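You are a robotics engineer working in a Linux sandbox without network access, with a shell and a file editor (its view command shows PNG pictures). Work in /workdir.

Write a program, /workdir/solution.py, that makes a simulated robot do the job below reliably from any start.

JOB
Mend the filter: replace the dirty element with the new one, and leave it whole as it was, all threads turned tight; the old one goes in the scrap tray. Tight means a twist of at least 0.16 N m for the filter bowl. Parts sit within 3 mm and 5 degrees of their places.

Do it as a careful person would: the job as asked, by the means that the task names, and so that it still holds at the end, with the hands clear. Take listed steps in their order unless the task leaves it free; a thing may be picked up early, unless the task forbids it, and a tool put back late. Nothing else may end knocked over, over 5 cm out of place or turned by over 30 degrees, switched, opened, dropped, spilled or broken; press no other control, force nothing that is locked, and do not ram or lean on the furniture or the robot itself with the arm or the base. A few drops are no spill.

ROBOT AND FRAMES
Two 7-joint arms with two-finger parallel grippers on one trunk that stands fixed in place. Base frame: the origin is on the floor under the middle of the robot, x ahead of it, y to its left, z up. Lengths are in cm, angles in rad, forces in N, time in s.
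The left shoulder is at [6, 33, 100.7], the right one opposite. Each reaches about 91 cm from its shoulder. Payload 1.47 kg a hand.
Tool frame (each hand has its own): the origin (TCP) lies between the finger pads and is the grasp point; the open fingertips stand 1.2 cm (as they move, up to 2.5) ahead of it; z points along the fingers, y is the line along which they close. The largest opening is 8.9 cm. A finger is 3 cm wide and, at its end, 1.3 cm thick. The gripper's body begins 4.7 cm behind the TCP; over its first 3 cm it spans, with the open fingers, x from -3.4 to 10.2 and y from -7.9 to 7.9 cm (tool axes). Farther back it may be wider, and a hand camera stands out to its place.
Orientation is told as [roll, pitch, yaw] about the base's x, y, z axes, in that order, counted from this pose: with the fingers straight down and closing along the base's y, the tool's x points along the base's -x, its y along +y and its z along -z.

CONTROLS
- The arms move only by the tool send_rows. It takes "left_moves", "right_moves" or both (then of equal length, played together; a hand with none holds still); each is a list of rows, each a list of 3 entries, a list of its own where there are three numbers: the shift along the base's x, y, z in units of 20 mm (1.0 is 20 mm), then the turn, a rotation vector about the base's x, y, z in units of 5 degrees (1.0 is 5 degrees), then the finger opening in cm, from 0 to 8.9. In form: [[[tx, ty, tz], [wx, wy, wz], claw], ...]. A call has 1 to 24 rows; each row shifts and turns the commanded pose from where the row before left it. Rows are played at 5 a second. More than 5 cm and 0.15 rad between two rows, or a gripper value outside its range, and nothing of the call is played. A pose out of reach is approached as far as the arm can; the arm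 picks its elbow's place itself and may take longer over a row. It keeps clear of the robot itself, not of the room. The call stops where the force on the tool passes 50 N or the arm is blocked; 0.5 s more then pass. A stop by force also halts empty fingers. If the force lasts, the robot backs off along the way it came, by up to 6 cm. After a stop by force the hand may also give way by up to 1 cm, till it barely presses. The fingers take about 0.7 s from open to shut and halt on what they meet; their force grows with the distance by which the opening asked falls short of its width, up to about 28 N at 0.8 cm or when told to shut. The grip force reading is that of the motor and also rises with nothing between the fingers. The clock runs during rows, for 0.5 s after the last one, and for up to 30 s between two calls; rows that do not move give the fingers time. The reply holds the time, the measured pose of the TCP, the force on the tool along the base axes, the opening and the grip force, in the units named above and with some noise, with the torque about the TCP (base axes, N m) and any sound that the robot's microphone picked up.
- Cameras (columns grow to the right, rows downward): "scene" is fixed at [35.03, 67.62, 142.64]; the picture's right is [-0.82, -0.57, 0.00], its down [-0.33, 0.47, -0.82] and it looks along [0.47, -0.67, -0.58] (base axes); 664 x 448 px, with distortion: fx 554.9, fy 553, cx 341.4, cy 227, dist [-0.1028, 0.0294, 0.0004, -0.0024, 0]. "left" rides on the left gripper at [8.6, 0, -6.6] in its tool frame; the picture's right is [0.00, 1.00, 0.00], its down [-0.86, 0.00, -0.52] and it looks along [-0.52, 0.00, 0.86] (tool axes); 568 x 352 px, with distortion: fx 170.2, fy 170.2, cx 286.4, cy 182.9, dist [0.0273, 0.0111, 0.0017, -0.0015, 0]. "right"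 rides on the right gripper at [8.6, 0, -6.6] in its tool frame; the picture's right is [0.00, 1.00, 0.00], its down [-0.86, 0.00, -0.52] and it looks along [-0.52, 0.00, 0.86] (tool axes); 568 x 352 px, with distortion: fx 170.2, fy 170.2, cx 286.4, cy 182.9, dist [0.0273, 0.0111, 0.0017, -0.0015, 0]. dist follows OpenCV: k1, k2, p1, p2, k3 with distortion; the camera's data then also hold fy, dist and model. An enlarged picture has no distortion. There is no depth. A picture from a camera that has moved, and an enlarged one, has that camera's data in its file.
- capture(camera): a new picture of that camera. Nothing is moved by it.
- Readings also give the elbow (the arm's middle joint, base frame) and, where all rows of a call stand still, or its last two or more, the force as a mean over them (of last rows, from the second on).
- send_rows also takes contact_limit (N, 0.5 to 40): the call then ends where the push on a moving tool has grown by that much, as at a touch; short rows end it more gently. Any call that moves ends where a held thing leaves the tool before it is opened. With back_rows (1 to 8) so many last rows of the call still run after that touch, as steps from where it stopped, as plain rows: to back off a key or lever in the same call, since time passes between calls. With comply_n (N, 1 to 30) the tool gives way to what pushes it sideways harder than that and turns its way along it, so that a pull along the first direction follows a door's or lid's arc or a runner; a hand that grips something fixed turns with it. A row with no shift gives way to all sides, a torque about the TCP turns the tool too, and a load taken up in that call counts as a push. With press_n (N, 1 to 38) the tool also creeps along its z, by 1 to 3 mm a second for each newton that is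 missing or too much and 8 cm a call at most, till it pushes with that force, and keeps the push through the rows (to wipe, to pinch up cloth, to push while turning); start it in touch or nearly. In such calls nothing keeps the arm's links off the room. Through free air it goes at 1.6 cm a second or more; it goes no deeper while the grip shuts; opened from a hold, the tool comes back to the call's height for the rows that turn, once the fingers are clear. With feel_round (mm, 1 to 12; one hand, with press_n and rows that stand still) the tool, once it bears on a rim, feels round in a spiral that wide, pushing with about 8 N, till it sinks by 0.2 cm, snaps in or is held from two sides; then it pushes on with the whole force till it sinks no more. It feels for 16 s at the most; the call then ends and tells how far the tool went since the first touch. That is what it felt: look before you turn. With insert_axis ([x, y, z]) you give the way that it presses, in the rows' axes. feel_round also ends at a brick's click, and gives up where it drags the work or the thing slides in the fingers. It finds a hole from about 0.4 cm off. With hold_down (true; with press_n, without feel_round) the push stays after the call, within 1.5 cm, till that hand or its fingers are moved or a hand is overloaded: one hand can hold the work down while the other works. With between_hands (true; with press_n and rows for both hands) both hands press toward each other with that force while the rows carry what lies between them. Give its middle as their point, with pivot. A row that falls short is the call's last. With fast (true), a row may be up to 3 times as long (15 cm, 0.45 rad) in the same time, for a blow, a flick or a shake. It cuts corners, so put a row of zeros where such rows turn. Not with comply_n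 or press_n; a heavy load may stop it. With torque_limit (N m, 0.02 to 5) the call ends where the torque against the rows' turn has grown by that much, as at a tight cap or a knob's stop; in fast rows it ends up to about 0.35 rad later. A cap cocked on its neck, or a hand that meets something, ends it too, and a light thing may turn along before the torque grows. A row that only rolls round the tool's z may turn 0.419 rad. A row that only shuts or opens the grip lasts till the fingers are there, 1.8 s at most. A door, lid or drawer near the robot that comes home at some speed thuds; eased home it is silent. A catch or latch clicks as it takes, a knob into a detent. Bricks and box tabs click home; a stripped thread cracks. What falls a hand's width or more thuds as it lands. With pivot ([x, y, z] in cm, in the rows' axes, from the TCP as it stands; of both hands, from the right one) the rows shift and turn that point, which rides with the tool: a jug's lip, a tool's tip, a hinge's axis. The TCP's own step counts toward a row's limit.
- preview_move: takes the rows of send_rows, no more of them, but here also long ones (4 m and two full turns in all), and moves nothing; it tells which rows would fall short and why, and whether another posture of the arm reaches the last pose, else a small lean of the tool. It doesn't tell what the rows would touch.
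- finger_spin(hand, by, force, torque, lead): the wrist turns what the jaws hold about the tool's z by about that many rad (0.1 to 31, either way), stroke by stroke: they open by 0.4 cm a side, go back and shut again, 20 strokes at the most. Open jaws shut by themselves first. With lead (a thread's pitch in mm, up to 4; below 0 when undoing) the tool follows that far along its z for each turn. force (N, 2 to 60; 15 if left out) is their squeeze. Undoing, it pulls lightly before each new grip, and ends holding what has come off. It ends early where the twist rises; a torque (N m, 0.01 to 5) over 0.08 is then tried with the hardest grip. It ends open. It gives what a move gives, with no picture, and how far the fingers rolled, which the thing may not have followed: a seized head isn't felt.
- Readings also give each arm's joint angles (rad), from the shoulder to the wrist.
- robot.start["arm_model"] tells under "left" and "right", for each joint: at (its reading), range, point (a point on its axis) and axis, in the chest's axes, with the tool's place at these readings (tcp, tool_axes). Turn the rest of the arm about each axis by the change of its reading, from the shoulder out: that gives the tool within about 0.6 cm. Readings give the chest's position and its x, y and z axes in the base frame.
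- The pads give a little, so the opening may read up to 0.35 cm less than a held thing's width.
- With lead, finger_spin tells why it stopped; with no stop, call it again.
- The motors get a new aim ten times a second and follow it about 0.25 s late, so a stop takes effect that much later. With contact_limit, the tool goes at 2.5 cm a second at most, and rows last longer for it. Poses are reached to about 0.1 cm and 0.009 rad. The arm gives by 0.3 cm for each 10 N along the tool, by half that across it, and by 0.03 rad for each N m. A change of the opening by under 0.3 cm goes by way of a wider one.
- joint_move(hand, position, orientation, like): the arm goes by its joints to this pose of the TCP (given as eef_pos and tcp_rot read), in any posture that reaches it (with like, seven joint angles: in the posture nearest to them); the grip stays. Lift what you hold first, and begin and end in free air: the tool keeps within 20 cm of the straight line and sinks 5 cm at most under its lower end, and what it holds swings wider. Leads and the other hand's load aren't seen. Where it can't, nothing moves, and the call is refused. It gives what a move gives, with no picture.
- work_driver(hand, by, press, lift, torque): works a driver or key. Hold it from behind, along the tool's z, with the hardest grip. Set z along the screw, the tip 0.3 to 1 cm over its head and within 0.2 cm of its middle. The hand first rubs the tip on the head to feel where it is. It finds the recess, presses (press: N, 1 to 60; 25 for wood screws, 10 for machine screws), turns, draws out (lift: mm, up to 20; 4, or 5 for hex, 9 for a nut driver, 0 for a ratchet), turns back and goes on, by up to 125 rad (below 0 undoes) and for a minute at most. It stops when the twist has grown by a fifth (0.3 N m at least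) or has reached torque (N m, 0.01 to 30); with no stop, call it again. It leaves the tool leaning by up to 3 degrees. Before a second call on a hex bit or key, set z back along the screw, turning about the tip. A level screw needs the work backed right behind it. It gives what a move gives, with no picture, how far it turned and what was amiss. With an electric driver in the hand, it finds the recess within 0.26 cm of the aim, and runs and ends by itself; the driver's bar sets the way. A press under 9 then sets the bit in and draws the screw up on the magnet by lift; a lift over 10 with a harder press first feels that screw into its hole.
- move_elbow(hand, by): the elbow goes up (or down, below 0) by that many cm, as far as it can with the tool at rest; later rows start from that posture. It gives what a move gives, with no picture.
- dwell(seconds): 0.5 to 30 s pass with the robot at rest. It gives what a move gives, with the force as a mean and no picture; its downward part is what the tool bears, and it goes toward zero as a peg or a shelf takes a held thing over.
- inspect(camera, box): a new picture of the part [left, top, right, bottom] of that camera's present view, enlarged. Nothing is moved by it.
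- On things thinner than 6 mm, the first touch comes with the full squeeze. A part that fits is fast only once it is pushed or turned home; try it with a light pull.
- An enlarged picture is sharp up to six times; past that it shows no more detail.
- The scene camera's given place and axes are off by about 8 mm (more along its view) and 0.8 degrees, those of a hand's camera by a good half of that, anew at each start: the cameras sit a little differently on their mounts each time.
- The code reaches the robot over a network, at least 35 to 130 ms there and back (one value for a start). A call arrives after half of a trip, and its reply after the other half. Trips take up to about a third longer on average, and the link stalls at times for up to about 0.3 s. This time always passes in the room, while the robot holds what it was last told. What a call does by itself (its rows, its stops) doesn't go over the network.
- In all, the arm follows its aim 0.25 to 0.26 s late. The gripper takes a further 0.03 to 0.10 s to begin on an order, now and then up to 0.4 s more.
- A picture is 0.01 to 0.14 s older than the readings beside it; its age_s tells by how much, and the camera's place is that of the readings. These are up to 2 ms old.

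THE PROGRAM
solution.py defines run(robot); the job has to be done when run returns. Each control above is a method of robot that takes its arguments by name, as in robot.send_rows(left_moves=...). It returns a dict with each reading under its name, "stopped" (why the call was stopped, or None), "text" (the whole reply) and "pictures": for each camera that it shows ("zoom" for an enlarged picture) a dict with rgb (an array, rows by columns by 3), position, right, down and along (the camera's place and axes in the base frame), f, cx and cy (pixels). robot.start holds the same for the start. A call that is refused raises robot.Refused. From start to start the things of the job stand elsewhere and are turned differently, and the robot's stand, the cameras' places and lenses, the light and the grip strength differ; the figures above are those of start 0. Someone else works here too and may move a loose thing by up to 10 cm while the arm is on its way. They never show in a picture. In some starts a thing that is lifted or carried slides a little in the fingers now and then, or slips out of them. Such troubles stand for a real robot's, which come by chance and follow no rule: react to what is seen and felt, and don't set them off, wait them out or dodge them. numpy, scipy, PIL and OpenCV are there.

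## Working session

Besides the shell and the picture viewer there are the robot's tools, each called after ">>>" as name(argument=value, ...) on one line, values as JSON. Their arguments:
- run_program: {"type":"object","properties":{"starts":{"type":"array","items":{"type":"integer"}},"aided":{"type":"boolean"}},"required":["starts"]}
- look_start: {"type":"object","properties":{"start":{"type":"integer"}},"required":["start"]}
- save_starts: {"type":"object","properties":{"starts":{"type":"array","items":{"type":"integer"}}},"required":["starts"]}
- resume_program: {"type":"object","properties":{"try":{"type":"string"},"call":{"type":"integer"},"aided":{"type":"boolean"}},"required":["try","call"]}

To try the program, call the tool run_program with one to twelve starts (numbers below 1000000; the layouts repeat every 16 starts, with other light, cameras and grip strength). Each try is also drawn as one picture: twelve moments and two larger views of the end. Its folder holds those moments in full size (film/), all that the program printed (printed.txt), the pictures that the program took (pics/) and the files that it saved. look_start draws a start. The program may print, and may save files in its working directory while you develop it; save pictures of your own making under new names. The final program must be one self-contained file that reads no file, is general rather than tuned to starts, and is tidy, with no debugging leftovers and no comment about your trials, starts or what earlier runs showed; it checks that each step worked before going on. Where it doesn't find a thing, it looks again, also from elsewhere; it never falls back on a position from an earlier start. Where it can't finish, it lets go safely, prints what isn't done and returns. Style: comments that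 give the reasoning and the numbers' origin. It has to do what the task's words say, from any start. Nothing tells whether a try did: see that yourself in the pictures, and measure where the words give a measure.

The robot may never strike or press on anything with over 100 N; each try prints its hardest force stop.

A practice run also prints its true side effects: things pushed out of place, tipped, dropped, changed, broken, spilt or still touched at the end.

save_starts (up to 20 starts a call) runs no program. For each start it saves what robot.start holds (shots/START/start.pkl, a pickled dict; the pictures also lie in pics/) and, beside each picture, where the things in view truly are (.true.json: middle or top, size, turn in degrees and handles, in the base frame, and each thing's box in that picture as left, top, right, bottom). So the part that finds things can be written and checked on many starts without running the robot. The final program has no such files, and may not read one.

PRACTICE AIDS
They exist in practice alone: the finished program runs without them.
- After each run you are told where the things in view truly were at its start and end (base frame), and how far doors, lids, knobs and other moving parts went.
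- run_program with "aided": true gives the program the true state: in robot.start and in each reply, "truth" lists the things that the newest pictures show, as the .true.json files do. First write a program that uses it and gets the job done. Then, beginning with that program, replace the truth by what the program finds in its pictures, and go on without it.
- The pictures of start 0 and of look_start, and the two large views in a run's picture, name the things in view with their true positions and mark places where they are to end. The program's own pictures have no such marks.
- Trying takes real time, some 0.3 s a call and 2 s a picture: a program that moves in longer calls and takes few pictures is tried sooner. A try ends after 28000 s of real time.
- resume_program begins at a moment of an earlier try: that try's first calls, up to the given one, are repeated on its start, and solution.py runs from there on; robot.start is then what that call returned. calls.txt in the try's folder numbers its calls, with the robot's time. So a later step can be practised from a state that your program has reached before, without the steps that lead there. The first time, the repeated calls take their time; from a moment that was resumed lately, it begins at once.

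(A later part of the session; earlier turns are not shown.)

>>> run_program(starts=[16,17,18,19,21,22,24,27], aided=true)

```text
start 16: the program ran to its end; ended at 254 s after 172 calls; force stops 0; side effects: none; picture: runs/016_start16/film.png
truly, at the start (base frame, cm): element middle [72.9, 20.5, 76.5], turned 51.0 degrees; filter bowl middle [68.5, 4.0, 83.0], turned -90.0 degrees; dirty element middle [68.5, 4.0, 82.0], turned -90.0 degrees; filter scrap top [62.3, -18.3, 74.4], turned -122.0 degrees; scrap tray middle [62.3, -18.3, 75.7], turned -122.0 degrees
truly, at the end (base frame, cm): element middle [72.9, 20.5, 76.5], turned 51.0 degrees; filter bowl middle [56.6, 3.8, 78.5], turned -55.0 degrees; dirty element middle [68.5, 4.0, 82.0], turned -90.0 degrees; filter scrap top [62.3, -18.3, 74.4], turned -122.0 degrees; scrap tray middle [62.3, -18.3, 75.7], turned -122.0 degrees
done: find the parts
stopped, as data only. Not done: take the bowl off; put the dirty element in the scrap tray; fit the new element; screw the bowl on tight

start 17: the program ran to its end; ended at 243 s after 171 calls; force stops 0; side effects: none; picture: runs/016_start17/film.png
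truly, at the start (base frame, cm): element middle [69.8, 25.3, 76.5], turned -150.0 degrees; filter bowl middle [68.5, 14.0, 83.0], turned -90.0 degrees; dirty element middle [68.5, 14.0, 82.0], turned -90.0 degrees; filter scrap top [61.0, -12.1, 74.4], turned -73.0 degrees; scrap tray middle [61.0, -12.1, 75.7], turned -73.0 degrees
truly, at the end (base frame, cm): element middle [69.8, 25.3, 76.5], turned -150.0 degrees; filter bowl middle [56.5, 12.8, 78.5], turned -29.0 degrees; dirty element middle [68.5, 14.0, 82.0], turned -90.0 degrees; filter scrap top [61.0, -12.1, 74.4], turned -73.0 degrees; scrap tray middle [61.0, -12.1, 75.7], turned -73.0 degrees
done: find the parts
stopped, as data only. Not done: take the bowl off; put the dirty element in the scrap tray; fit the new element; screw the bowl on tight

start 18: the program ran to its end; ended at 298 s after 198 calls; force stops 0; side effects: none; picture: runs/016_start18/film.png
truly, at the start (base frame, cm): element middle [55.7, 18.1, 76.5], turned 82.0 degrees; filter bowl middle [68.5, 4.0, 83.0], turned -90.0 degrees; dirty element middle [68.5, 4.0, 82.0], turned -90.0 degrees; filter scrap top [60.8, -19.1, 74.4], turned -61.0 degrees
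truly, at the end (base frame, cm): element middle [55.7, 18.1, 76.5], turned 82.0 degrees; filter bowl middle [57.2, 3.7, 78.5], turned -54.0 degrees; dirty element middle [68.5, 4.0, 82.0], turned -90.0 degrees; filter scrap top [60.8, -19.1, 74.4], turned -61.0 degrees; scrap tray middle [60.8, -19.1, 75.7], turned -61.0 degrees
done: find the parts
stopped, as data only. Not done: take the bowl off; put the dirty element in the scrap tray; fit the new element; screw the bowl on tight

start 19: the program ran to its end; ended at 243 s after 175 calls; force stops 0; side effects: none; picture: runs/016_start19/film.png
truly, at the start (base frame, cm): element middle [74.7, 17.4, 76.5], turned -155.0 degrees; filter bowl middle [68.5, 9.0, 83.0], turned -90.0 degrees; dirty element middle [68.5, 9.0, 82.0], turned -90.0 degrees; filter scrap top [67.0, -20.7, 74.4], turned -95.0 degrees; plastic cup middle [35.0, 83.0, 90.8], turned -81.0 degrees; plastic cup middle [22.0, 83.0, 90.8], turned -90.0 degrees; cup stack middle [35.0, 83.0, 87.7], turned -81.0 degrees; cup stack middle [22.0, 83.0, 87.7], turned -90.0 degrees; scrap tray middle [67.0, -20.7, 75.7], turned -95.0 degrees; plastic cup middle [35.0, 96.0, 90.8], turned -63.0 degrees; plastic cup middle [22.0, 96.0, 90.8], turned -72.0 degrees; cup stack middle [35.0, 96.0, 87.7], turned -63.0 degrees; cup stack middle [22.0, 96.0, 87.7], turned -72.0 degrees
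truly, at the end (base frame, cm): element middle [74.7, 17.4, 76.5], turned -155.0 degrees; filter bowl middle [56.4, 7.8, 78.5], turned -56.0 degrees; dirty element middle [68.5, 9.0, 82.0], turned -90.0 degrees; filter scrap top [67.0, -20.7, 74.4], turned -95.0 degrees; scrap tray middle [67.0, -20.7, 75.7], turned -95.0 degrees
done: find the parts
stopped, as data only. Not done: take the bowl off; put the dirty element in the scrap tray; fit the new element; screw the bowl on tight

start 21: the program ran to its end; ended at 311 s after 250 calls; force stops 0; side effects: none; picture: runs/016_start21/film.png
truly, at the start (base frame, cm): element middle [73.5, 13.4, 76.5], turned -32.0 degrees; filter bowl middle [68.5, 4.0, 83.0], turned -90.0 degrees; dirty element middle [68.5, 4.0, 82.0], turned -90.0 degrees; filter scrap top [61.1, -13.6, 74.4], turned -110.0 degrees; scrap tray middle [61.1, -13.6, 75.7], turned -110.0 degrees
truly, at the end (base frame, cm): element middle [73.5, 13.4, 76.5], turned -32.0 degrees; filter bowl middle [56.4, 3.9, 78.5], turned -82.0 degrees; dirty element middle [68.5, 4.0, 82.0], turned -90.0 degrees; filter scrap top [61.1, -13.6, 74.4], turned -110.0 degrees; scrap tray middle [61.1, -13.6, 75.7], turned -110.0 degrees
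done: find the parts
stopped, as data only. Not done: take the bowl off; put the dirty element in the scrap tray; fit the new element; screw the bowl on tight

start 22: the program ran to its end; ended at 188 s after 124 calls; force stops 0; side effects: filter bowl is still touched; picture: runs/016_start22/film.png
truly, at the start (base frame, cm): element middle [70.6, 14.0, 76.5], turned 18.0 degrees; filter bowl middle [68.5, 4.0, 83.0], turned -90.0 degrees; dirty element middle [68.5, 4.0, 82.0], turned -90.0 degrees; filter scrap top [61.9, -14.6, 74.4], turned -113.0 degrees; scrap tray middle [61.9, -14.6, 75.7], turned -113.0 degrees
truly, at the end (base frame, cm): element middle [70.6, 14.0, 76.5], turned 18.0 degrees; filter bowl middle [68.5, 4.0, 83.0], turned -90.0 degrees; dirty element middle [68.5, 4.0, 82.0], turned -90.0 degrees; filter scrap top [61.9, -14.6, 74.4], turned -113.0 degrees; scrap tray middle [61.9, -14.6, 75.7], turned -113.0 degrees; leaflet middle [99.9, 19.6, 87.3], turned -100.0 degrees
done: find the parts
stopped, as the fingers do not hold the bowl. Not done: take the bowl off; put the dirty element in the scrap tray; fit the new element; screw the bowl on tight
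the hands are not clear, as the left arm was stopped

start 24: the program ran to its end; ended at 295 s after 194 calls; force stops 0; side effects: none; picture: runs/016_start24/film.png
truly, at the start (base frame, cm): element middle [59.4, 19.7, 76.5], turned -43.0 degrees; filter bowl middle [68.5, 9.0, 83.0], turned -90.0 degrees; dirty element middle [68.5, 9.0, 82.0], turned -90.0 degrees; filter scrap top [67.2, -14.3, 74.4], turned -60.0 degrees; scrap tray middle [67.2, -14.3, 75.7], turned -60.0 degrees
truly, at the end (base frame, cm): element middle [59.4, 19.7, 76.5], turned -43.0 degrees; filter bowl middle [56.6, 8.0, 78.5], turned -56.0 degrees; dirty element middle [68.5, 9.0, 82.0], turned -90.0 degrees; filter scrap top [67.2, -14.3, 74.4], turned -60.0 degrees; scrap tray middle [67.2, -14.3, 75.7], turned -60.0 degrees
done: find the parts
stopped, as data only. Not done: take the bowl off; put the dirty element in the scrap tray; fit the new element; screw the bowl on tight

start 27: the program ran to its end; ended at 276 s after 198 calls; force stops 0; side effects: none; picture: runs/016_start27/film.png
truly, at the start (base frame, cm): element middle [62.3, 10.6, 76.5], turned -168.0 degrees; filter bowl middle [68.5, -1.0, 83.0], turned -90.0 degrees; dirty element middle [68.5, -1.0, 82.0], turned -90.0 degrees; filter scrap top [70.3, -23.0, 74.4], turned -79.0 degrees; scrap tray middle [70.3, -23.0, 75.7], turned -79.0 degrees
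truly, at the end (base frame, cm): element middle [62.3, 10.6, 76.5], turned -168.0 degrees; filter bowl middle [56.3, -0.8, 78.5], turned -43.0 degrees; dirty element middle [68.5, -1.0, 82.0], turned -90.0 degrees; filter scrap top [70.3, -23.0, 74.4], turned -79.0 degrees; scrap tray middle [70.3, -23.0, 75.7], turned -79.0 degrees
done: find the parts
stopped, as data only. Not done: take the bowl off; put the dirty element in the scrap tray; fit the new element; screw the bowl on tight
```

```bash
cd /workdir && ls && ls runs | tail -40 && wc -l src/*.py && cat build.sh && cat lg.sh
```

```text
__pycache__
_all.py
build.sh
data
dev.py
geo.py
geo_tail.py
lg.sh
lib0.py
mont.py
old
pics
runs
shots
solution.py
src
start0
t2.py
tail.py
v
002_start0
003_start0
004_start0
005_start0
006_start0
007_start0
008_start0
009_start0
010_start0
011_start0
012_start1
012_start11
012_start3
012_start9
013_start16
013_start17
013_start18
013_start19
013_start20
013_start21
013_start22
013_start23
013_start24
013_start25
013_start26
013_start27
014_start0
015_start16
015_start27
016_start16
016_start17
016_start18
016_start19
016_start21
016_start22
016_start24
016_start27
  138 src/a_head.py
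   49 src/b_things.py
  264 src/c_vision.py
  211 src/d_hand.py
  217 src/e_bench.py
  410 src/f_job.py
 1289 total
#!/bin/bash
# build.sh [extra dev files...]
cd /workdir; cat src/*.py "$@" > solution.py; python3 -m pyflakes solution.py 2>/dev/null | head; python3 -c "import ast;ast.parse(open('solution.py').read())"; wc -l solution.py
#!/bin/bash
# compact log view: lg.sh dir from to
sed -n "${2:-1},${3:-9999}p" $1/log.txt | sed -e 's/stopped in row \([0-9]*\) (\(left\|right\) hand): /r\1 /' -e 's/the force on the tool changed by as much as was asked.*/touch/' -e 's/, /,/g' | cut -c1-${4:-200}
```

```bash
cd /workdir && cat src/a_head.py src/b_things.py src/c_vision.py
```

```text
"""Replace the element of a vacuum filter.

The bowl is unscrewed and stood on the bench, the dirty element goes into the
scrap tray, the new one onto the spigot, and the bowl is screwed on again.
Every part is found with the hand cameras by fitting its outline, is looked at
again just before it is touched, and is set down by touch.

Lengths are in cm, angles in rad, forces in N and twists in N m; all are in the
base frame unless said otherwise.
"""
import itertools
import math
from collections import namedtuple

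import cv2
import numpy as np
from scipy import ndimage
from scipy.spatial.transform import Rotation

UP = np.array([0.0, 0.0, 1.0])
TURN = 2 * math.pi


class Failed(Exception):
    """A step cannot be finished."""


class Upset(Exception):
    """A part has left the fingers or a move was stopped: look again and go on from there."""


# ---------------------------------------------------------------------------
# Geometry
# ---------------------------------------------------------------------------

def norm(v):
    return np.linalg.norm(v, axis=-1)


def unit(v):
    return v / np.maximum(norm(v), 1e-9)[..., None]


def dot(a, b):
    return np.sum(a * b, axis=-1)


def apart(a, b):
    """Horizontal distance."""
    return norm((a - b)[..., :2])


def level(angle):
    """The horizontal unit vector with this bearing."""
    return np.stack([np.cos(angle), np.sin(angle), np.zeros_like(angle)], -1)


def bearing(v):
    return math.atan2(v[1], v[0])


def wrap(angle, period=TURN):
    return (angle + period / 2) % period - period / 2


def at_height(p, z):
    return np.array([p[0], p[1], z])


def rotation(vector):
    return Rotation.from_rotvec(vector).as_matrix()


def swing(a, b):
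    """The shortest rotation vector that turns direction a into direction b."""
    normal = np.cross(a, b + [1e-7, 0, 0])
    return unit(normal) * math.atan2(norm(normal), dot(a, b))


def grid(*ranges):
    """All combinations of the values, one to a row."""
    return np.stack(np.meshgrid(*ranges, indexing="ij"), -1).reshape(-1, len(ranges))


def around(reach, step):
    count = round(reach / step)
    return np.arange(-count, count + 1) * step


class Frame(namedtuple("Frame", "origin axes")):
    """A pose. A part's origin is the middle of its foot and its z points to its top."""

    @property
    def z(self):
        return self.axes[:, 2]

    def place(self, points):
        return self.origin + np.asarray(points) @ self.axes.T

    def __matmul__(self, inner):
        return Frame(self.place(inner.origin), self.axes @ inner.axes)

    def inverse(self):
        return Frame(-self.origin @ self.axes, self.axes.T)

    def shifted(self, by):
        return Frame(self.origin + by, self.axes)

    def turned(self, vector, pivot=None):
        pivot = self.origin if pivot is None else pivot
        turn = rotation(vector)
        return Frame(pivot + turn @ (self.origin - pivot), turn @ self.axes)

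    def moved_to(self, origin, z):
        return Frame(origin, rotation(swing(self.z, z)) @ self.axes)


def upright(foot, yaw=0.0):
    return Frame(foot, rotation(UP * yaw))


Box = namedtuple("Box", "frame low high")


def distance(points, boxes):
    """From each point to the nearest box; below zero inside one."""
    nearest = np.full(points.shape[:-1], np.inf)
    for frame, low, high in boxes:
        local = (points - frame.origin) @ frame.axes
        out = np.maximum(low - local, local - high)
        nearest = np.minimum(nearest, norm(np.maximum(out, 0)) + np.minimum(out.max(-1), 0))
    return nearest


def fill(low, high, step=2.0):
    """Points all through a box, its corners among them."""
    return grid(*[np.linspace(a, b, math.ceil(abs(b - a) / step) + 1) for a, b in zip(low, high)])


# ---------------------------------------------------------------------------
# The things of the job; their sizes were measured in enlarged pictures
# ---------------------------------------------------------------------------

# Each part is a cylinder with two coloured bands, and is known by their four rims. A rim has
# a height over the foot, a radius, and the side (+1 is up) on which its band lies; an outer
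# rim also bounds an end face.
Rim = namedtuple("Rim", "height radius side outer")
# holds: how far over the foot the TCP may grip it, the firmest hold first.
Shape = namedtuple("Shape", "name length radius colour rims holds")

BOWL = Shape("bowl", 9.0, 2.7, "black",
             (Rim(0.0, 2.7, 1, True), Rim(1.33, 2.59, -1, False),
              Rim(6.43, 2.58, 1, False), Rim(7.12, 2.55, -1, True)), (5.1,))
CAPS = (Rim(0.02, 1.55, 1, True), Rim(0.52, 1.45, -1, False),
        Rim(4.55, 1.53, 1, False), Rim(4.9, 1.54, -1, True))
NEW = Shape("new element", 5.0, 1.55, "bright blue", CAPS, (4.2, 5.2))
OLD = Shape("dirty element", 5.0, 1.55, "dull blue", CAPS, (4.2, 5.2))

# The step in a colour's layer (see View.layer) that makes a clear edge: about a third of
# that between a band and the grey bench.
EDGE = {"black": 0.35, "bright blue": 0.18, "dull blue": 0.08}

BOWL_SEAT = 4.5     # the tight bowl's foot, over the bench
BOSS_TOP = 5.5      # the brass boss, on which an element stands
SPIGOT_TOP = 7.1
PITCH = 0.2         # of the bowl's thread
THREAD_TURNS = 3
TRAY_SIZE = np.array([14.0, 11.0])
TRAY_RIM = 3.5
TRAY_FLOOR = 0.4

# The fixed machine as boxes (low corner, high corner). The origin is on the bench under the
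# filter's axis, and x points from there squarely at the motor.
MACHINE = np.array([
    [(-4.0, -6.0, 0), (4.0, 6.0, 0.5)],             # the filter's plate
    [(-3.3, -4.0, 0), (3.3, 4.0, BOWL_SEAT)],       # its head
    [(-1.0, -7.0, 0), (1.0, 5.5, 3.6)],             # its ports
    [(-2.2, -2.2, 0), (2.2, 2.2, BOSS_TOP)],
    [(-0.7, -0.7, 0), (0.7, 0.7, SPIGOT_TOP)],
    [(-0.7, -14.0, 0), (8.0, -7.0, 3.6)],           # hose
    [(7.0, -20.0, 0), (17.0, 7.0, 0.5)],            # the pump's plate
    [(7.7, -17.2, 0), (16.3, 5.3, 9.5)],            # motor and pump
    [(10.5, -16.5, 0), (13.8, -10.3, 16.4)],        # gauge
    [(20.0, -80.0, 0), (60.0, 80.0, 27.0)],         # the card stands behind the pump: keep out
])
MOTOR = np.array([12.0, -2.0, 4.8])                 # the middle of the blue motor


# ---------------------------------------------------------------------------
# Seeing
# ---------------------------------------------------------------------------

def finger_boxes(opening):
    """The fingers and their links as (low, high) corners in the tool frame."""
    # The tips swing forward as they shut, from 1.2 to 2.5 cm ahead of the TCP.
    tip = 2.5 - 1.3 * (opening / 8.9) ** 2
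    gap = opening / 2
    one = np.array([[(-1.5, gap, -2.5), (1.5, gap + 1.3, tip)],
                    [(-1.8, gap + 0.3, -7.0), (1.8, gap + 3.3, -1.2)]])
    return np.concatenate([one, one * (1, -1, 1)])


class View:
    """A hand camera's picture, with the camera's place corrected by the hand's calibration."""

    def __init__(self, picture, hand):
        self.picture, self.hand = picture, hand
        self.tool, self.opening = hand.tool, hand.width
        self.told = Frame(np.array(picture["position"], float),
                          np.array([picture[k] for k in ("right", "down", "along")], float).T)
        self.layers = {}

    @property
    def camera(self):
        return self.told @ self.hand.mount

    def project(self, points):
        """Column and row of each point."""
        pic, camera = self.picture, self.camera
        local = (points - camera.origin) @ camera.axes
        depth = np.maximum(local[..., 2], 1e-3)
        x, y = np.clip(local[..., 0] / depth, -3, 3), np.clip(local[..., 1] / depth, -3, 3)
        if "dist" in pic:
            k1, k2, p1, p2, k3 = pic["dist"]
            r2 = x * x + y * y
            gain = 1 + r2 * (k1 + r2 * (k2 + r2 * k3))
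            x, y = (x * gain + 2 * p1 * x * y + p2 * (r2 + 2 * x * x),
                    y * gain + 2 * p2 * x * y + p1 * (r2 + 2 * y * y))
        return pic["f"] * x + pic["cx"], pic.get("fy", pic["f"]) * y + pic["cy"]

    def pixel(self, point):
        """The size of a pixel at that point."""
        return max(dot(point - self.camera.origin, self.camera.z), 1.0) / self.picture["f"]

    def layer(self, colour):
        """How much each pixel has of the colour, as ratios, which the light hardly changes."""
        if colour not in self.layers:
            smooth = cv2.GaussianBlur(self.picture["rgb"].astype(np.float32), (0, 0), 0.7)
            r, g, b = smooth.transpose(2, 0, 1)
            # The added 15 and 30 keep the grain of dark pixels down.
            if colour == "black":
                self.layers[colour] = -np.log((r + g + b) / 3 + 15)
            elif colour == "red":
                self.layers[colour] = (r - (g + b) / 2) / (r + (g + b) / 2 + 30)
            else:
                self.layers[colour] = (b - r) / (b + r + 30)
        return self.layers[colour]

    def sample(self, image, points):
        column, row = self.project(points)
        return ndimage.map_coordinates(image, [row, column], order=1, cval=np.nan)

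    def sees(self, points):
        """Which points are in the picture and not behind the gripper."""
        column, row = self.project(points)
        rows, columns = self.picture["rgb"].shape[:2]
        seen = (column > 2) & (column < columns - 3) & (row > 2) & (row < rows - 3)
        eye = self.tool.inverse().place(self.camera.origin)
        ray = self.tool.inverse().place(points) - eye + 1e-9
        for low, high in [*finger_boxes(self.opening), ((-3.4, -8, -12), (3.4, 8, -4.7))]:
            a, b = (low - eye) / ray, (high - eye) / ray
            enter, leave = np.minimum(a, b).max(-1), np.maximum(a, b).min(-1)
            seen &= (enter > leave) | (enter > 1) | (leave < 0)
        return seen


def outline(shape, foot, axis, eye, count):
    """Points on the edges of a part's bands as seen from the eye, for one pose or many.

    Also gives, for each, the direction across the edge into the band, and whether it shows.
    """
    foot, axis = foot[..., None, :], axis[..., None, :]
    above = dot(eye - foot, axis)
    aside = eye - foot - above[..., None] * axis + 1e-6
    toward = unit(aside)
    across = np.cross(axis, toward)
    # The wall shows as far round as the line of sight grazes it; end on, it does not show.
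    graze = np.arccos(np.minimum(1, shape.radius / norm(aside)))
    wall = graze > 0.4
    spread = np.linspace(-1, 1, count)
    points, normals, shown = [], [], []
    for rim in shape.rims:
        # Of an end that faces the eye the far half is an edge; of other rims the near half.
        face = rim.outer & ((above - rim.height) * rim.side < 0)
        angle = np.where(face, math.pi + spread * (math.pi - graze), spread * graze * 0.85)
        radial = np.cos(angle)[..., None] * toward + np.sin(angle)[..., None] * across
        point = foot + rim.height * axis + rim.radius * radial
        normal = unit(np.cross(np.cross(axis, radial), point - eye))
        points.append(point)
        normals.append(normal * np.sign(dot(normal, rim.side * axis - rim.outer * radial))[..., None])
        shown.append(np.broadcast_to(face | wall, angle.shape))
    flanks = np.repeat([-1, 1], count // 8)
    share = np.tile(np.linspace(0, 1, count // 8 + 2)[1:-1], 2)[:, None]
    for low, high in (shape.rims[:2], shape.rims[2:]):
        angle = graze * flanks
        radial = np.cos(angle)[..., None] * toward + np.sin(angle)[..., None] * across
        height = low.height + share * (high.height - low.height)
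        points.append(foot + height * axis + max(low.radius, high.radius) * radial)
        normals.append(-radial)
        shown.append(np.broadcast_to(wall, angle.shape))
    return np.concatenate(points, -2), np.concatenate(normals, -2), np.concatenate(shown, -1)


def contrast(view, shape, feet, axes, offset):
    """For many poses, how well the picture steps into the part's colour along their outline."""
    layer, scores = view.layer(shape.colour), []
    for first in range(0, len(feet), 4000):
        batch = slice(first, first + 4000)
        points, normals, shown = outline(shape, feet[batch], axes[batch], view.camera.origin, 9)
        step = view.sample(layer, points + offset * normals) - view.sample(layer, points - offset * normals)
        step = np.nan_to_num(np.tanh(step / EDGE[shape.colour])) * shown
        # A lone ring, seen end on, is weaker evidence than a whole outline.
        scores.append(step.sum(-1) / np.maximum(shown.sum(-1), 18))
    return np.concatenate(scores)


def edges(view, shape, pose, reach):
    """Search across the outline for the picture's edges.

    Gives the outline's points in sight, their normals, and how far along these an edge lies
    (nan where there is none).
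    """
    points, normals, shown = outline(shape, pose.origin, pose.z, view.camera.origin, 32)
    shown = shown & view.sees(points)
    points, normals = points[shown], normals[shown]
    step = view.pixel(middle(shape, pose)) / 2
    steps = around(max(reach, 3 * step) + 4 * step, step)
    profile = view.sample(view.layer(shape.colour), points[:, None] + steps[:, None] * normals[:, None])
    rise = np.nan_to_num(profile[:, 8:] - profile[:, :-8]) / EDGE[shape.colour]
    steps = steps[4:-4]
    # Take the nearest strong rise, and place it by its centre of weight.
    peak = np.argmax(np.tanh(rise / 3) * np.exp(-0.5 * (steps / steps[-1]) ** 2), axis=1)
    near = np.abs(np.arange(len(steps)) - peak[:, None]) <= 4
    strength = (rise * near).max(1, initial=0)
    weight = np.maximum(rise - 0.5 * strength[:, None], 0) * near + 1e-9
    shift = (weight * steps).sum(1) / weight.sum(1)
    return points, normals, np.where(strength > 0.5, shift, np.nan)


def middle(shape, pose):
    return pose.origin + pose.z * shape.length / 2


def play(shift, turn=(0, 0, 0), axes=np.eye(3)):
    """How far a pose may be off: likely shifts along and turns about the axes, as six twists."""
    return np.diag([*shift, *turn]) @ np.kron(np.eye(2), axes.T)


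def fit(views, shape, pose, free, calibrate=False):
    """Move a part's pose, within its play, until its outline lies on the edges in the views.

    With calibrate, the camera's place on the hand is fitted too. Gives the pose and the share
    of the outline that lies on an edge.
    """
    hand = views[0].hand
    # A hand camera is off by about 0.5 cm and 0.008 rad.
    loose = play((0.5,) * 3, (0.008,) * 3) * calibrate
    # Unknowns, each in units of its likely size: 6 of the part, 6 of the camera, and 1 for
    # blur, which makes all bands look wider or narrower (by some 0.03 cm).
    total = np.zeros(13)
    for reach in (0.4, 0.25, 0.15, 0.1, 0.1):
        slopes, shifts = [], []
        for view in views:
            points, normals, shift = edges(view, shape, pose, reach)
            eye, axes = view.camera
            by_part = np.hstack([normals, np.cross(points - middle(shape, pose), normals)])
            by_camera = -np.hstack([normals @ axes, np.cross(points - eye, normals) @ axes])
            slopes.append(np.hstack([by_part @ free.T, by_camera @ loose, np.full((len(shift), 1), 0.03)]))
            shifts.append(shift)
        slopes, shifts = np.concatenate(slopes), np.concatenate(shifts)
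        found = ~np.isnan(shifts)
        slopes, shifts = slopes[found], shifts[found]
        change = np.zeros(13)
        total[12] = 0
        for _ in range(5):
            # Stray edges count for little. Neighbours err alike, so each counts as 0.15 cm off.
            weight = 1 / (1 + ((shifts - slopes @ change) / (reach / 3)) ** 2) / 0.15 ** 2
            change = np.linalg.solve(slopes.T @ (slopes * weight[:, None]) + np.eye(13),
                                     slopes.T @ (weight * shifts) - total)
        total += change
        twist, correction = change[:6] @ free, change[6:12] @ loose
        pose = pose.turned(twist[3:], middle(shape, pose)).shifted(twist[:3])
        hand.mount = hand.mount @ Frame(correction[:3], rotation(correction[3:]))
    close = np.abs(shifts - slopes @ change) < max(0.06, views[0].pixel(middle(shape, pose)))
    return pose, close.sum() / max(len(found), 40)


def align(view, shape, pose, free):
    """The pose within the play whose outline has the most contrast: a start for fit."""
    # Steps of 0.15 cm, and turns that move the part's ends by as much.
    sizes = norm(free[:, :3]) + norm(free[:, 3:]) * shape.length / 2 + 1e-6
    twists = grid(*[around(1.3 * size, 0.15) / size for size in sizes]) @ free
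    axes = Rotation.from_rotvec(twists[:, 3:]).apply(pose.z)
    feet = middle(shape, pose) + twists[:, :3] - axes * shape.length / 2
    best = np.argmax(contrast(view, shape, feet, axes, 0.15))
    return pose.moved_to(feet[best], axes[best])


def candidates(view, shape, feet, axes, count):
    """The best few of these poses, no two of them near each other."""
    middles = feet + axes * shape.length / 2
    seen = view.sees(middles)
    feet, axes, middles = feet[seen], axes[seen], middles[seen]
    if not len(feet):
        return
    scores = contrast(view, shape, feet, axes, 0.3)
    for _ in range(count):
        best = np.argmax(scores)
        if scores[best] < 0.25:
            return
        yield upright(feet[best]).moved_to(feet[best], axes[best])
        scores[apart(middles, middles[best]) < shape.radius] = 0


def red_patch(view):
    """The largest red patch, filled out to its hull: the tray with its label and contents."""
    red = (view.layer("red") > 0.25).astype(np.uint8)
    contours, _ = cv2.findContours(red, cv2.RETR_EXTERNAL, cv2.CHAIN_APPROX_SIMPLE)
    # A finger may cut the tray in two, so all pieces of some size count.
    least = max([60] + [cv2.contourArea(c) / 8 for c in contours])
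    pieces = [c for c in contours if cv2.contourArea(c) >= least]
    patch = np.zeros(red.shape, np.float32)
    if pieces:
        cv2.fillConvexPoly(patch, cv2.convexHull(np.concatenate(pieces)), 1.0)
    return patch


def tray_in(views, benches):
    """The tray's pose, or None. Of several heights of the bench, the one that fits best is taken.

    A spot belongs to the tray if in all views both the bench there and the rim over it fall
    into the red patch. At the right height these spots make a rectangle of the tray's size.
    """
    patches = [red_patch(view) for view in views]
    spots = views[0].tool.origin * (1, 1, 0) + grid(around(40, 0.4), around(56, 0.4), [0])
    best, least = None, 1.5
    for bench in benches:
        inside = spots
        for (view, patch), z in itertools.product(zip(views, patches), (bench + TRAY_RIM, bench)):
            # The walls slope a little, so the floor is smaller than the rim.
            widened = patch if z > bench else ndimage.maximum_filter(patch, 5)
            inside = inside[view.sample(widened, inside + z * UP) > 0.5]
        if len(inside) < 100:
            continue
        centre, size, degrees = cv2.minAreaRect(inside[:, :2].astype(np.float32))
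        misfit = norm(np.sort(size)[::-1] - TRAY_SIZE)
        if misfit < least:
            yaw = math.radians(degrees + (90 if size[0] < size[1] else 0))
            best, least = upright(at_height(centre, bench), yaw), misfit
    return best
```

```bash
cd /workdir && cat src/d_hand.py src/e_bench.py
```

```text
# ---------------------------------------------------------------------------
# Moving
# ---------------------------------------------------------------------------

OPEN = 8.9
FINGERS_DOWN = np.diag([-1.0, 1.0, -1.0])
# From the arm model: the wrist joint lies 24.7 cm behind the TCP and 7.6 cm off the tool's
# axis, and at most 64.9 cm from the shoulder; 0.4 cm of that is kept in reserve.
WRIST_BACK, WRIST_ASIDE, ARM_LENGTH = 24.7, 7.6, 64.5
# A hand's twist is its yaw counted from the arm's heading. The last joint ends near twists of
# 0 and a full turn, where the camera is on the robot's side.
LEAST_TWIST = 0.4

Load = namedtuple("Load", "shape pose")     # what a hand holds, in its tool frame


def hand_points(*openings):
    """Points all through the hand in its tool frame: fingers, body, camera and wrist."""
    boxes = [((-3.4, -6.0, -8.0), (3.4, 6.0, -4.7)),
             ((3.4, -5.0, -8.0), (10.2, 5.0, -4.7)),
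             ((-4.5, -4.5, -28.0), (4.5, 4.5, -10.0))]
    points = [fill(low, high, 2.5) for low, high in boxes]
    points += [fill(low, high, 1.5) for opening in openings for low, high in finger_boxes(opening)]
    return np.concatenate(points)


def part_box(shape, pose):
    r = shape.radius
    return Box(pose, np.array([-r, -r, 0]), np.array([r, r, shape.length]))


def part_points(shape, pose):
    """Points round the part's wall."""
    angle, height = grid(np.arange(12) * TURN / 12, np.linspace(0, shape.length, 5)).T
    return pose.place(shape.radius * level(angle) + height[:, None] * UP)


class Hand:
    """One arm with its gripper and camera."""

    def __init__(self, robot, side):
        self.robot, self.side = robot, side
        self.shoulder = np.add(robot.start["arm_model"][side]["point"][0], robot.start["chest position"])
        self.mount = upright(np.zeros(3))   # the camera's true place, in the frame that is told
        self.opening, self.load = OPEN, None
        self.read(robot.start)
        self.aim = self.tool                # the commanded pose, from which rows count

    def read(self, reply):
        value = {name: np.array(reply[f"{self.side}_{name}"], float)
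                 for name in ("eef_pos", "tcp_rot", "grip_width", "torque")}
        turn = Rotation.from_euler("xyz", value["tcp_rot"]).as_matrix()
        self.tool = Frame(value["eef_pos"], turn @ FINGERS_DOWN)
        self.width, self.torque = float(value["grip_width"]), value["torque"]

    # Poses

    def heading(self, point):
        return bearing(point - self.shoulder)

    def pose(self, point, twist, lean=0.0):
        """The fingers down, or leaning so far that they point away from the shoulder."""
        heading = self.heading(point)
        flat = Frame(point, rotation(UP * (heading + twist)) @ FINGERS_DOWN)
        return flat.turned(lean * np.cross(-UP, level(heading)))

    def twist(self, tool=None):
        tool = tool or self.aim
        flat = tool.turned(swing(tool.z, -UP))
        return (bearing(-flat.axes[:, 0]) - self.heading(tool.origin)) % TURN

    def plain_twist(self):
        """The nearer of the two twists that have the camera looking away from the robot."""
        return LEAST_TWIST if self.twist() < math.pi else TURN - LEAST_TWIST

    def rest_pose(self):
        """Ahead of its own shoulder, out of the other arm's way."""
        return self.pose(self.shoulder + (36, 0, 5), self.plain_twist())

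    def overreach(self, tool):
        wrist = tool.origin - WRIST_BACK * tool.z - self.shoulder
        aside = norm(np.cross(wrist, tool.z))
        return math.hypot(dot(wrist, tool.z), aside - WRIST_ASIDE) - ARM_LENGTH

    def reaches(self, tool):
        # A sideways lean takes up some of the last joint's travel.
        sideways = abs(np.cross(tool.z, level(self.heading(tool.origin)))[2])
        least = LEAST_TWIST - 0.1 + 0.6 * sideways
        return self.overreach(tool) < 0 and least < self.twist(tool) < TURN - least

    def within_reach(self, tool):
        """The pose, leaned as far as the reach asks about the foot of what is held."""
        pivot = tool.place(self.load.pose.origin) if self.load else tool.origin
        hinge = unit(np.cross(tool.z, tool.origin - self.shoulder))
        for _ in range(4):
            tool = tool.turned(hinge * np.clip(self.overreach(tool) / WRIST_BACK, 0, 0.25), pivot)
        return tool

    def way(self, start, goal, step):
        """Poses along a straight line, with the wrist turning the way that its travel allows."""
        twists = np.array([self.twist(start), self.twist(goal)])
        leans = np.array([swing(-UP, start.z), swing(-UP, goal.z)])
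        turn = abs(twists[1] - twists[0]) + norm(leans[1] - leans[0])
        count = max(1, math.ceil(norm(goal.origin - start.origin) / step), math.ceil(turn / 0.14))
        poses = []
        for share in np.arange(1, count + 1) / count:
            mix = np.array([1 - share, share])
            flat = self.pose(mix @ [start.origin, goal.origin], mix @ twists)
            poses.append(self.within_reach(flat.turned(mix @ leans)))
        return poses

    # Moves

    def unfold(self):
        """Go to rest with the elbow up, the posture that leaves the joints the most travel."""
        rest = self.rest_pose()
        last = (self.twist(rest) - math.pi) * np.sign(self.shoulder[1])
        angles = Rotation.from_matrix(rest.axes @ FINGERS_DOWN).as_euler("xyz")
        self.read(self.robot.joint_move(hand=self.side, position=rest.origin.tolist(),
                                        orientation=angles.tolist(), like=[0, -0.3, 0, 2, 0, 1.4, last]))
        self.aim = rest

    def play(self, poses, most_turn=0.145, **options):
        """Go through the poses, a row each; True if a stop that the options ask for ended that."""
        rows = []
        for pose in poses:
            shift = pose.origin - self.aim.origin
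            turn = Rotation.from_matrix(pose.axes @ self.aim.axes.T).as_rotvec()
            count = max(1, math.ceil(norm(shift) / 4.8), math.ceil(norm(turn) / most_turn))
            rows += count * [[(shift / 2 / count).tolist(), (np.degrees(turn) / 5 / count).tolist(), self.opening]]
            self.aim = pose
        for first in range(0, len(rows), 24):
            reply = self.robot.send_rows(**{f"{self.side}_moves": rows[first:first + 24]}, **options)
            self.read(reply)
            if reply["stopped"]:
                break
        # Friction in the joints leaves the tool up to 0.25 cm off; more means that it fell short.
        if reply["stopped"] or "press_n" in options or norm(self.tool.origin - self.aim.origin) > 0.5:
            self.aim = self.tool
        if self.load and self.width < 2 * self.load.shape.radius - 1:
            raise Upset(f"the {self.load.shape.name} has left the fingers")
        if reply["stopped"] and not options:
            raise Upset(f"the {self.side} arm was stopped")
        return bool(reply["stopped"])

    def move(self, goal):
        """Through free air: at 20 cm/s, or 12 cm/s with a load."""
        if norm(goal.origin - self.aim.origin) + norm((goal.axes - self.aim.axes).ravel()) > 0.005:
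            self.play(self.way(self.aim, goal, 2.4 if self.load else 4.0))

    def probe(self, rise, limit=4, step=0.5):
        """Straight up or down, until the push grows by the limit; True if it did."""
        return self.play(self.way(self.aim, self.aim.shifted(UP * rise), step), contact_limit=limit)

    def creep_to(self, goal):
        """Go to the pose, and take out what the joints' friction leaves of the way sideways."""
        self.move(goal)
        for _ in range(3):
            error = (goal.origin - self.tool.origin) * (1, 1, 0)
            if norm(error) < 0.08:
                break
            self.play([self.aim.shifted(error)] * 3)

    def roll(self, angle, rise=0.0, step=0.28, **options):
        """Turn about the vertical through the TCP; True if it was stopped."""
        count = math.ceil(abs(angle) / step)
        shares = np.arange(1, count + 1) / count
        return self.play([self.aim.turned(UP * angle * s).shifted(UP * rise * s) for s in shares], 0.4, **options)

    def set_fingers(self, opening):
        self.opening, self.load = opening, None
        self.play([self.aim] * 3)

    def grip(self, shape):
        """Shut the fingers; True if they hold something of the part's width."""
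        self.set_fingers(0.0)
        # The pads give by up to 0.35 cm.
        return -0.6 < self.width - 2 * shape.radius < 0.4

    def take_on(self, shape, pose):
        """Note the part as held; the fingers have centred it between them as they shut."""
        held = self.tool.inverse() @ pose
        self.load = Load(shape, held.shifted((0, -middle(shape, held)[1], 0)))

    def twist_felt(self):
        """The twist on the tool about the vertical; one reading is off by about 0.04 N m."""
        readings = []
        for _ in range(2):
            self.read(self.robot.dwell(seconds=0.5))
            readings.append(self.torque[2])
        return np.mean(readings)

    # Pictures

    def look(self):
        # The arm swings on for a moment after a move, and a picture is older than its pose.
        self.read(self.robot.dwell(seconds=0.5))
        return View(self.robot.capture(camera=self.side)["pictures"][self.side], self)

    def enlarge(self, wide, shape, pose):
        """An enlarged picture of the part of the wide one that has the pose in it, or None."""
        centre = middle(shape, pose)
        if not wide.sees(centre):
            return None
        points = part_points(shape, pose)
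        spots = np.array(wide.project(points + 1.5 * unit(points - centre)))
        low = np.maximum(spots.min(1), 0).astype(int).tolist()
        high = np.minimum(spots.max(1) + 1, wide.picture["rgb"].shape[1::-1]).astype(int).tolist()
        return View(self.robot.inspect(camera=self.side, box=low + high)["pictures"]["zoom"], self)


# ---------------------------------------------------------------------------
# What stands where, and which ways are free
# ---------------------------------------------------------------------------

# Where a part is to go: the point under it; how far over it to pause and look; how deep the
# part sinks into its seat; the most lean of the hand there; and whether it has to stand.
Goal = namedtuple("Goal", "point hover entry lean standing")


def stands(pose):
    return pose.z[2] > 0.7


def same_place(shape, a, b, within):
    return apart(middle(shape, a), middle(shape, b)) < within and dot(a.z, b.z) > 0.97


class Bench:
    """What has been seen of the bench and the things on it."""

    def __init__(self, tray):
        self.tray = tray
        self.height = tray.origin[2]
        self.machine = None     # its frame, once the filter and the motor are found
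        self.spots = None       # points of the bench round the filter ...
        self.room = None        # ... and how far each is from anything that is not bare bench
        self.parts = {}         # the last known pose of each part

    def map(self, views):
        """Place the machine by the bowl on it and the motor behind it, and note the bare bench."""
        foot = self.parts[BOWL].origin - BOWL_SEAT * UP
        self.height = foot[2]
        self.tray = tray_in(views, [self.height]) or self.tray
        side = around(24, 1.0)
        self.spots = foot + grid(side, side, [0])
        bare, blue = np.zeros((2, len(self.spots)), bool)
        for view in views:
            seen = view.sees(self.spots)
            colours = np.array([view.sample(view.layer(c), self.spots) for c in ("bright blue", "red", "black")]).T
            # Most of what is seen is bench; shadows may halve its brightness.
            bare |= seen & np.all(np.abs(colours - np.median(colours[seen], 0)) < (0.1, 0.1, 0.7), 1)
            blue |= view.sample(view.layer("bright blue"), self.spots + MOTOR[2] * UP) > 0.35
        self.room = ndimage.distance_transform_edt(bare.reshape(len(side), -1)).ravel()
        # The floor is blue too, but lies farther from the filter than the motor.
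        blue &= apart(self.spots, foot) < 17.5
        labels, count = ndimage.label(blue.reshape(len(side), -1))
        if not count:
            raise Failed("the pump was not found")
        motor = self.spots[labels.ravel() == np.argmax(np.bincount(labels[labels > 0]))].mean(0)
        self.machine = upright(foot, bearing(motor - foot) - bearing(MOTOR))

    def seat(self, shape):
        """Where the part's foot is when it is home on the filter."""
        return self.machine.origin + UP * (BOWL_SEAT if shape is BOWL else BOSS_TOP)

    def on_filter(self, pose):
        return self.machine is not None and stands(pose) and apart(pose.origin, self.machine.origin) < 1.0

    def in_tray(self, point):
        return np.all(np.abs(self.tray.inverse().place(point)[:2]) < TRAY_SIZE / 2 - 1.0)

    def floor(self, point):
        return self.height + TRAY_FLOOR * self.in_tray(point)

    def resting(self, shape, pose):
        """How a part would rest that is about in this pose, and the play that this leaves."""
        centre = middle(shape, pose)
        if self.on_filter(pose):
            return pose.moved_to(self.seat(shape), UP), play((0.1, 0.1, 0.6), (0.02, 0.02, 0))
        if self.machine is None:
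            # Only the bowl is sought so early, and the heights are still rough.
            return pose, play((1, 1, 1.5))
        if stands(pose):
            return pose.moved_to(at_height(centre, self.floor(centre)), UP), play((1, 1, 0.15))
        axis = unit(pose.z * (1, 1, 0))
        foot = at_height(centre, self.floor(centre) + shape.radius) - axis * shape.length / 2
        return pose.moved_to(foot, axis), play((0.7, 0.7, 0.25), (0, 0, 0.2))

    def guesses(self, view, shape):
        """Where the part may be in the picture, the likeliest places first."""
        if shape in self.parts:
            yield self.parts[shape]
        below = at_height(view.tool.origin, self.height)
        if self.machine is None:
            feet = below + grid(around(30, 0.5), around(40, 0.5), [BOWL_SEAT])
            yield from candidates(view, shape, feet, np.broadcast_to(UP, feet.shape), 4)
            return
        feet = self.vacant(shape, below + grid(around(28, 0.4), around(32, 0.4), [0]))
        yield from candidates(view, shape, feet, np.broadcast_to(UP, feet.shape), 3)
        if not any(self.on_filter(pose) for other, pose in self.parts.items()
                   if other is not shape and shape is not BOWL):
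            yield upright(self.seat(shape))
        # An element is the same from both ends.
        axes = level(np.arange(0, TURN if shape is BOWL else math.pi, TURN / 24))
        middles = self.vacant(shape, below + grid(around(21, 0.6), around(21, 0.6), [shape.radius]))
        feet = middles[:, None] - axes * shape.length / 2
        yield from candidates(view, shape, feet.reshape(-1, 3), np.tile(axes, (len(middles), 1)), 4)

    def vacant(self, shape, points):
        """Those of the points where nothing else stands."""
        return points[distance(points + UP, self.obstacles(shape)) > 0.3]

    def obstacles(self, but=None):
        boxes = [part_box(shape, pose) for shape, pose in self.parts.items() if shape is not but]
        if self.machine is not None:
            boxes += [Box(self.machine, low, high) for low, high in MACHINE]
        x, y = TRAY_SIZE / 2
        for low, high in (((-x, y - 0.8), (x, y)), ((-x, -y), (x, 0.8 - y)),
                          ((x - 0.8, -y), (x, y)), ((-x, -y), (0.8 - x, y))):
            boxes.append(Box(self.tray, np.array([*low, 0]), np.array([*high, TRAY_RIM])))
        return boxes

    def clearance(self, tools, points, but=None):
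        """For each pose of the tool, how near these points of it come to anything."""
        placed = np.array([tool.place(points) for tool in tools])
        # The bench's height is well known, so a small gap over it is as good as a wide one.
        over_bench = 4 * (placed[..., 2] - self.height)
        return np.minimum(distance(placed, self.obstacles(but)), over_bench).min(1)

    def free_spot(self, shape):
        """A goal on the bare bench, near the filter and the robot, with room for the hand."""
        room = np.minimum(self.room, distance(self.spots + 0.4 * UP, self.obstacles(shape)))
        room = np.minimum(room, apart(self.spots, self.tray.origin) - norm(TRAY_SIZE) / 2)
        for other, pose in self.parts.items():
            if other is not shape:
                room = np.minimum(room, apart(self.spots, middle(other, pose)) - 5)
        # Beyond 7 cm more room is no gain.
        score = np.minimum(room, 7) - 0.2 * apart(self.spots, self.machine.origin) - 0.1 * norm(self.spots[:, :2])
        if room[np.argmax(score)] < shape.radius + 1:
            raise Failed("there is no free spot on the bench")
        return Goal(self.spots[np.argmax(score)], 2.5, 0.0, 1.15, False)

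    def costs(self, hand, tools, shape):
        """How awkward each pose is for gripping or letting go of the part; inf if it is unfit."""
        cost = np.full(len(tools), np.inf)
        fit_for = [k for k, tool in enumerate(tools) if hand.reaches(tool)]
        if fit_for:
            points = hand_points(opening_for(shape), 2 * shape.radius)
            for k, gap in zip(fit_for, self.clearance([tools[k] for k in fit_for], points, shape)):
                if gap > 0.3:
                    cost[k] = (2 * norm(swing(-UP, tools[k].z)) + 3 * max(0, 1 - gap / 2.5) ** 2
                               + 0.1 * max(0, hand.overreach(tools[k]) + 3)
                               + 0.03 * abs(hand.twist(tools[k]) - hand.twist()))
        return cost

    def best_put(self, hand, load, goal):
        """The cost and the tool's pose of the best way to set the load down at the goal."""
        tool = Frame(goal.point, FINGERS_DOWN)
        tools = [set_down(tool.turned(UP * yaw), load, goal.point) for yaw in np.arange(24) * TURN / 24]
        standing = stands(tools[0] @ load.pose)
        if norm(swing(-UP, tools[0].z)) > goal.lean or (goal.standing and not standing):
            return np.inf, None
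        cost = self.costs(hand, tools, load.shape)
        if not standing:
            # A lying part is best stood up from the robot's side, so its top should point there.
            cost += [1 + dot((tool @ load.pose).z, level(hand.heading(goal.point))) for tool in tools]
        return cost.min(), tools[np.argmin(cost)]

    def best_grasp(self, hand, shape, goal):
        """The cost and the tool's pose of the best grip with which the hand can reach the goal."""
        pose = self.parts[shape]
        poses = [pose]
        if not stands(pose) and shape is not BOWL:
            poses.append(pose.turned(UP * math.pi, middle(shape, pose)))
        best = np.inf, None, None
        for pose, pitch, hold in itertools.product(poses, PITCHES, shape.holds):
            tools = self.grasps(shape, pose, pitch, hold)
            cost = self.costs(hand, tools, shape) + 0.3 * shape.holds.index(hold)
            if tools and cost.min() < best[0]:
                tool = tools[np.argmin(cost)]
                total = cost.min() + self.best_put(hand, Load(shape, tool.inverse() @ pose), goal)[0]
                if total < best[0]:
                    best = total, tool, pose
        return best

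    def grasps(self, shape, pose, pitch, hold):
        """Grips across the part's wall with the fingers closing level and pitched against its axis."""
        if stands(pose):
            closing, along = level(np.arange(24) * TURN / 24), UP
        else:
            closing, along = np.outer([1, -1], unit(np.cross(UP, pose.z))), pose.z
            hold -= 0.3 * (hold - shape.length / 2) + 0.2
        tips = fill(*finger_boxes(2 * shape.radius)[0])
        tools = []
        for y in closing:
            z = rotation(y * pitch) @ -along
            tool = Frame(pose.origin + hold * pose.z, np.column_stack([np.cross(y, z), y, z]))
            if z[2] < -0.4:
                # Back off until the shut fingertips keep 0.4 cm over what the part rests on.
                short = self.floor(tool.origin) + 0.4 - tool.place(tips)[:, 2].min()
                tool = tool.shifted(z * max(short, 0) / z[2])
                # The gripper's body begins 4.7 cm behind the TCP.
                if tool.inverse().place(part_points(shape, pose))[:, 2].min() > -4.6:
                    tools.append(tool)
        return tools


# Angles between the fingers and a part's axis: none for a plain grip from above, small ones to
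# gain reach, about 1 to stand a lying part up, and a right angle just to carry it.
PITCHES = (0.0, 0.15, -0.15, 0.3, -0.3, 0.45, -0.45, 0.6, -0.6, 0.8, -0.8, 1.05, -1.05, 1.3, -1.3, 1.57, -1.57)


def opening_for(shape):
    return 2 * shape.radius + 2.2


def set_down(tool, load, point):
    """The tool's pose, turned as little as needed, with which the load rests on the point."""
    shape = load.shape
    axis = (tool @ load.pose).z
    # A part that is held crosswise is laid down; any other is stood up.
    standing = -load.pose.z[2] > math.cos(1.2)
    tool = tool.turned(swing(axis, UP if standing else axis * (1, 1, 0)))
    centre = point + UP * (shape.length / 2 if standing else shape.radius)
    return tool.shifted(centre - middle(shape, tool @ load.pose))
```

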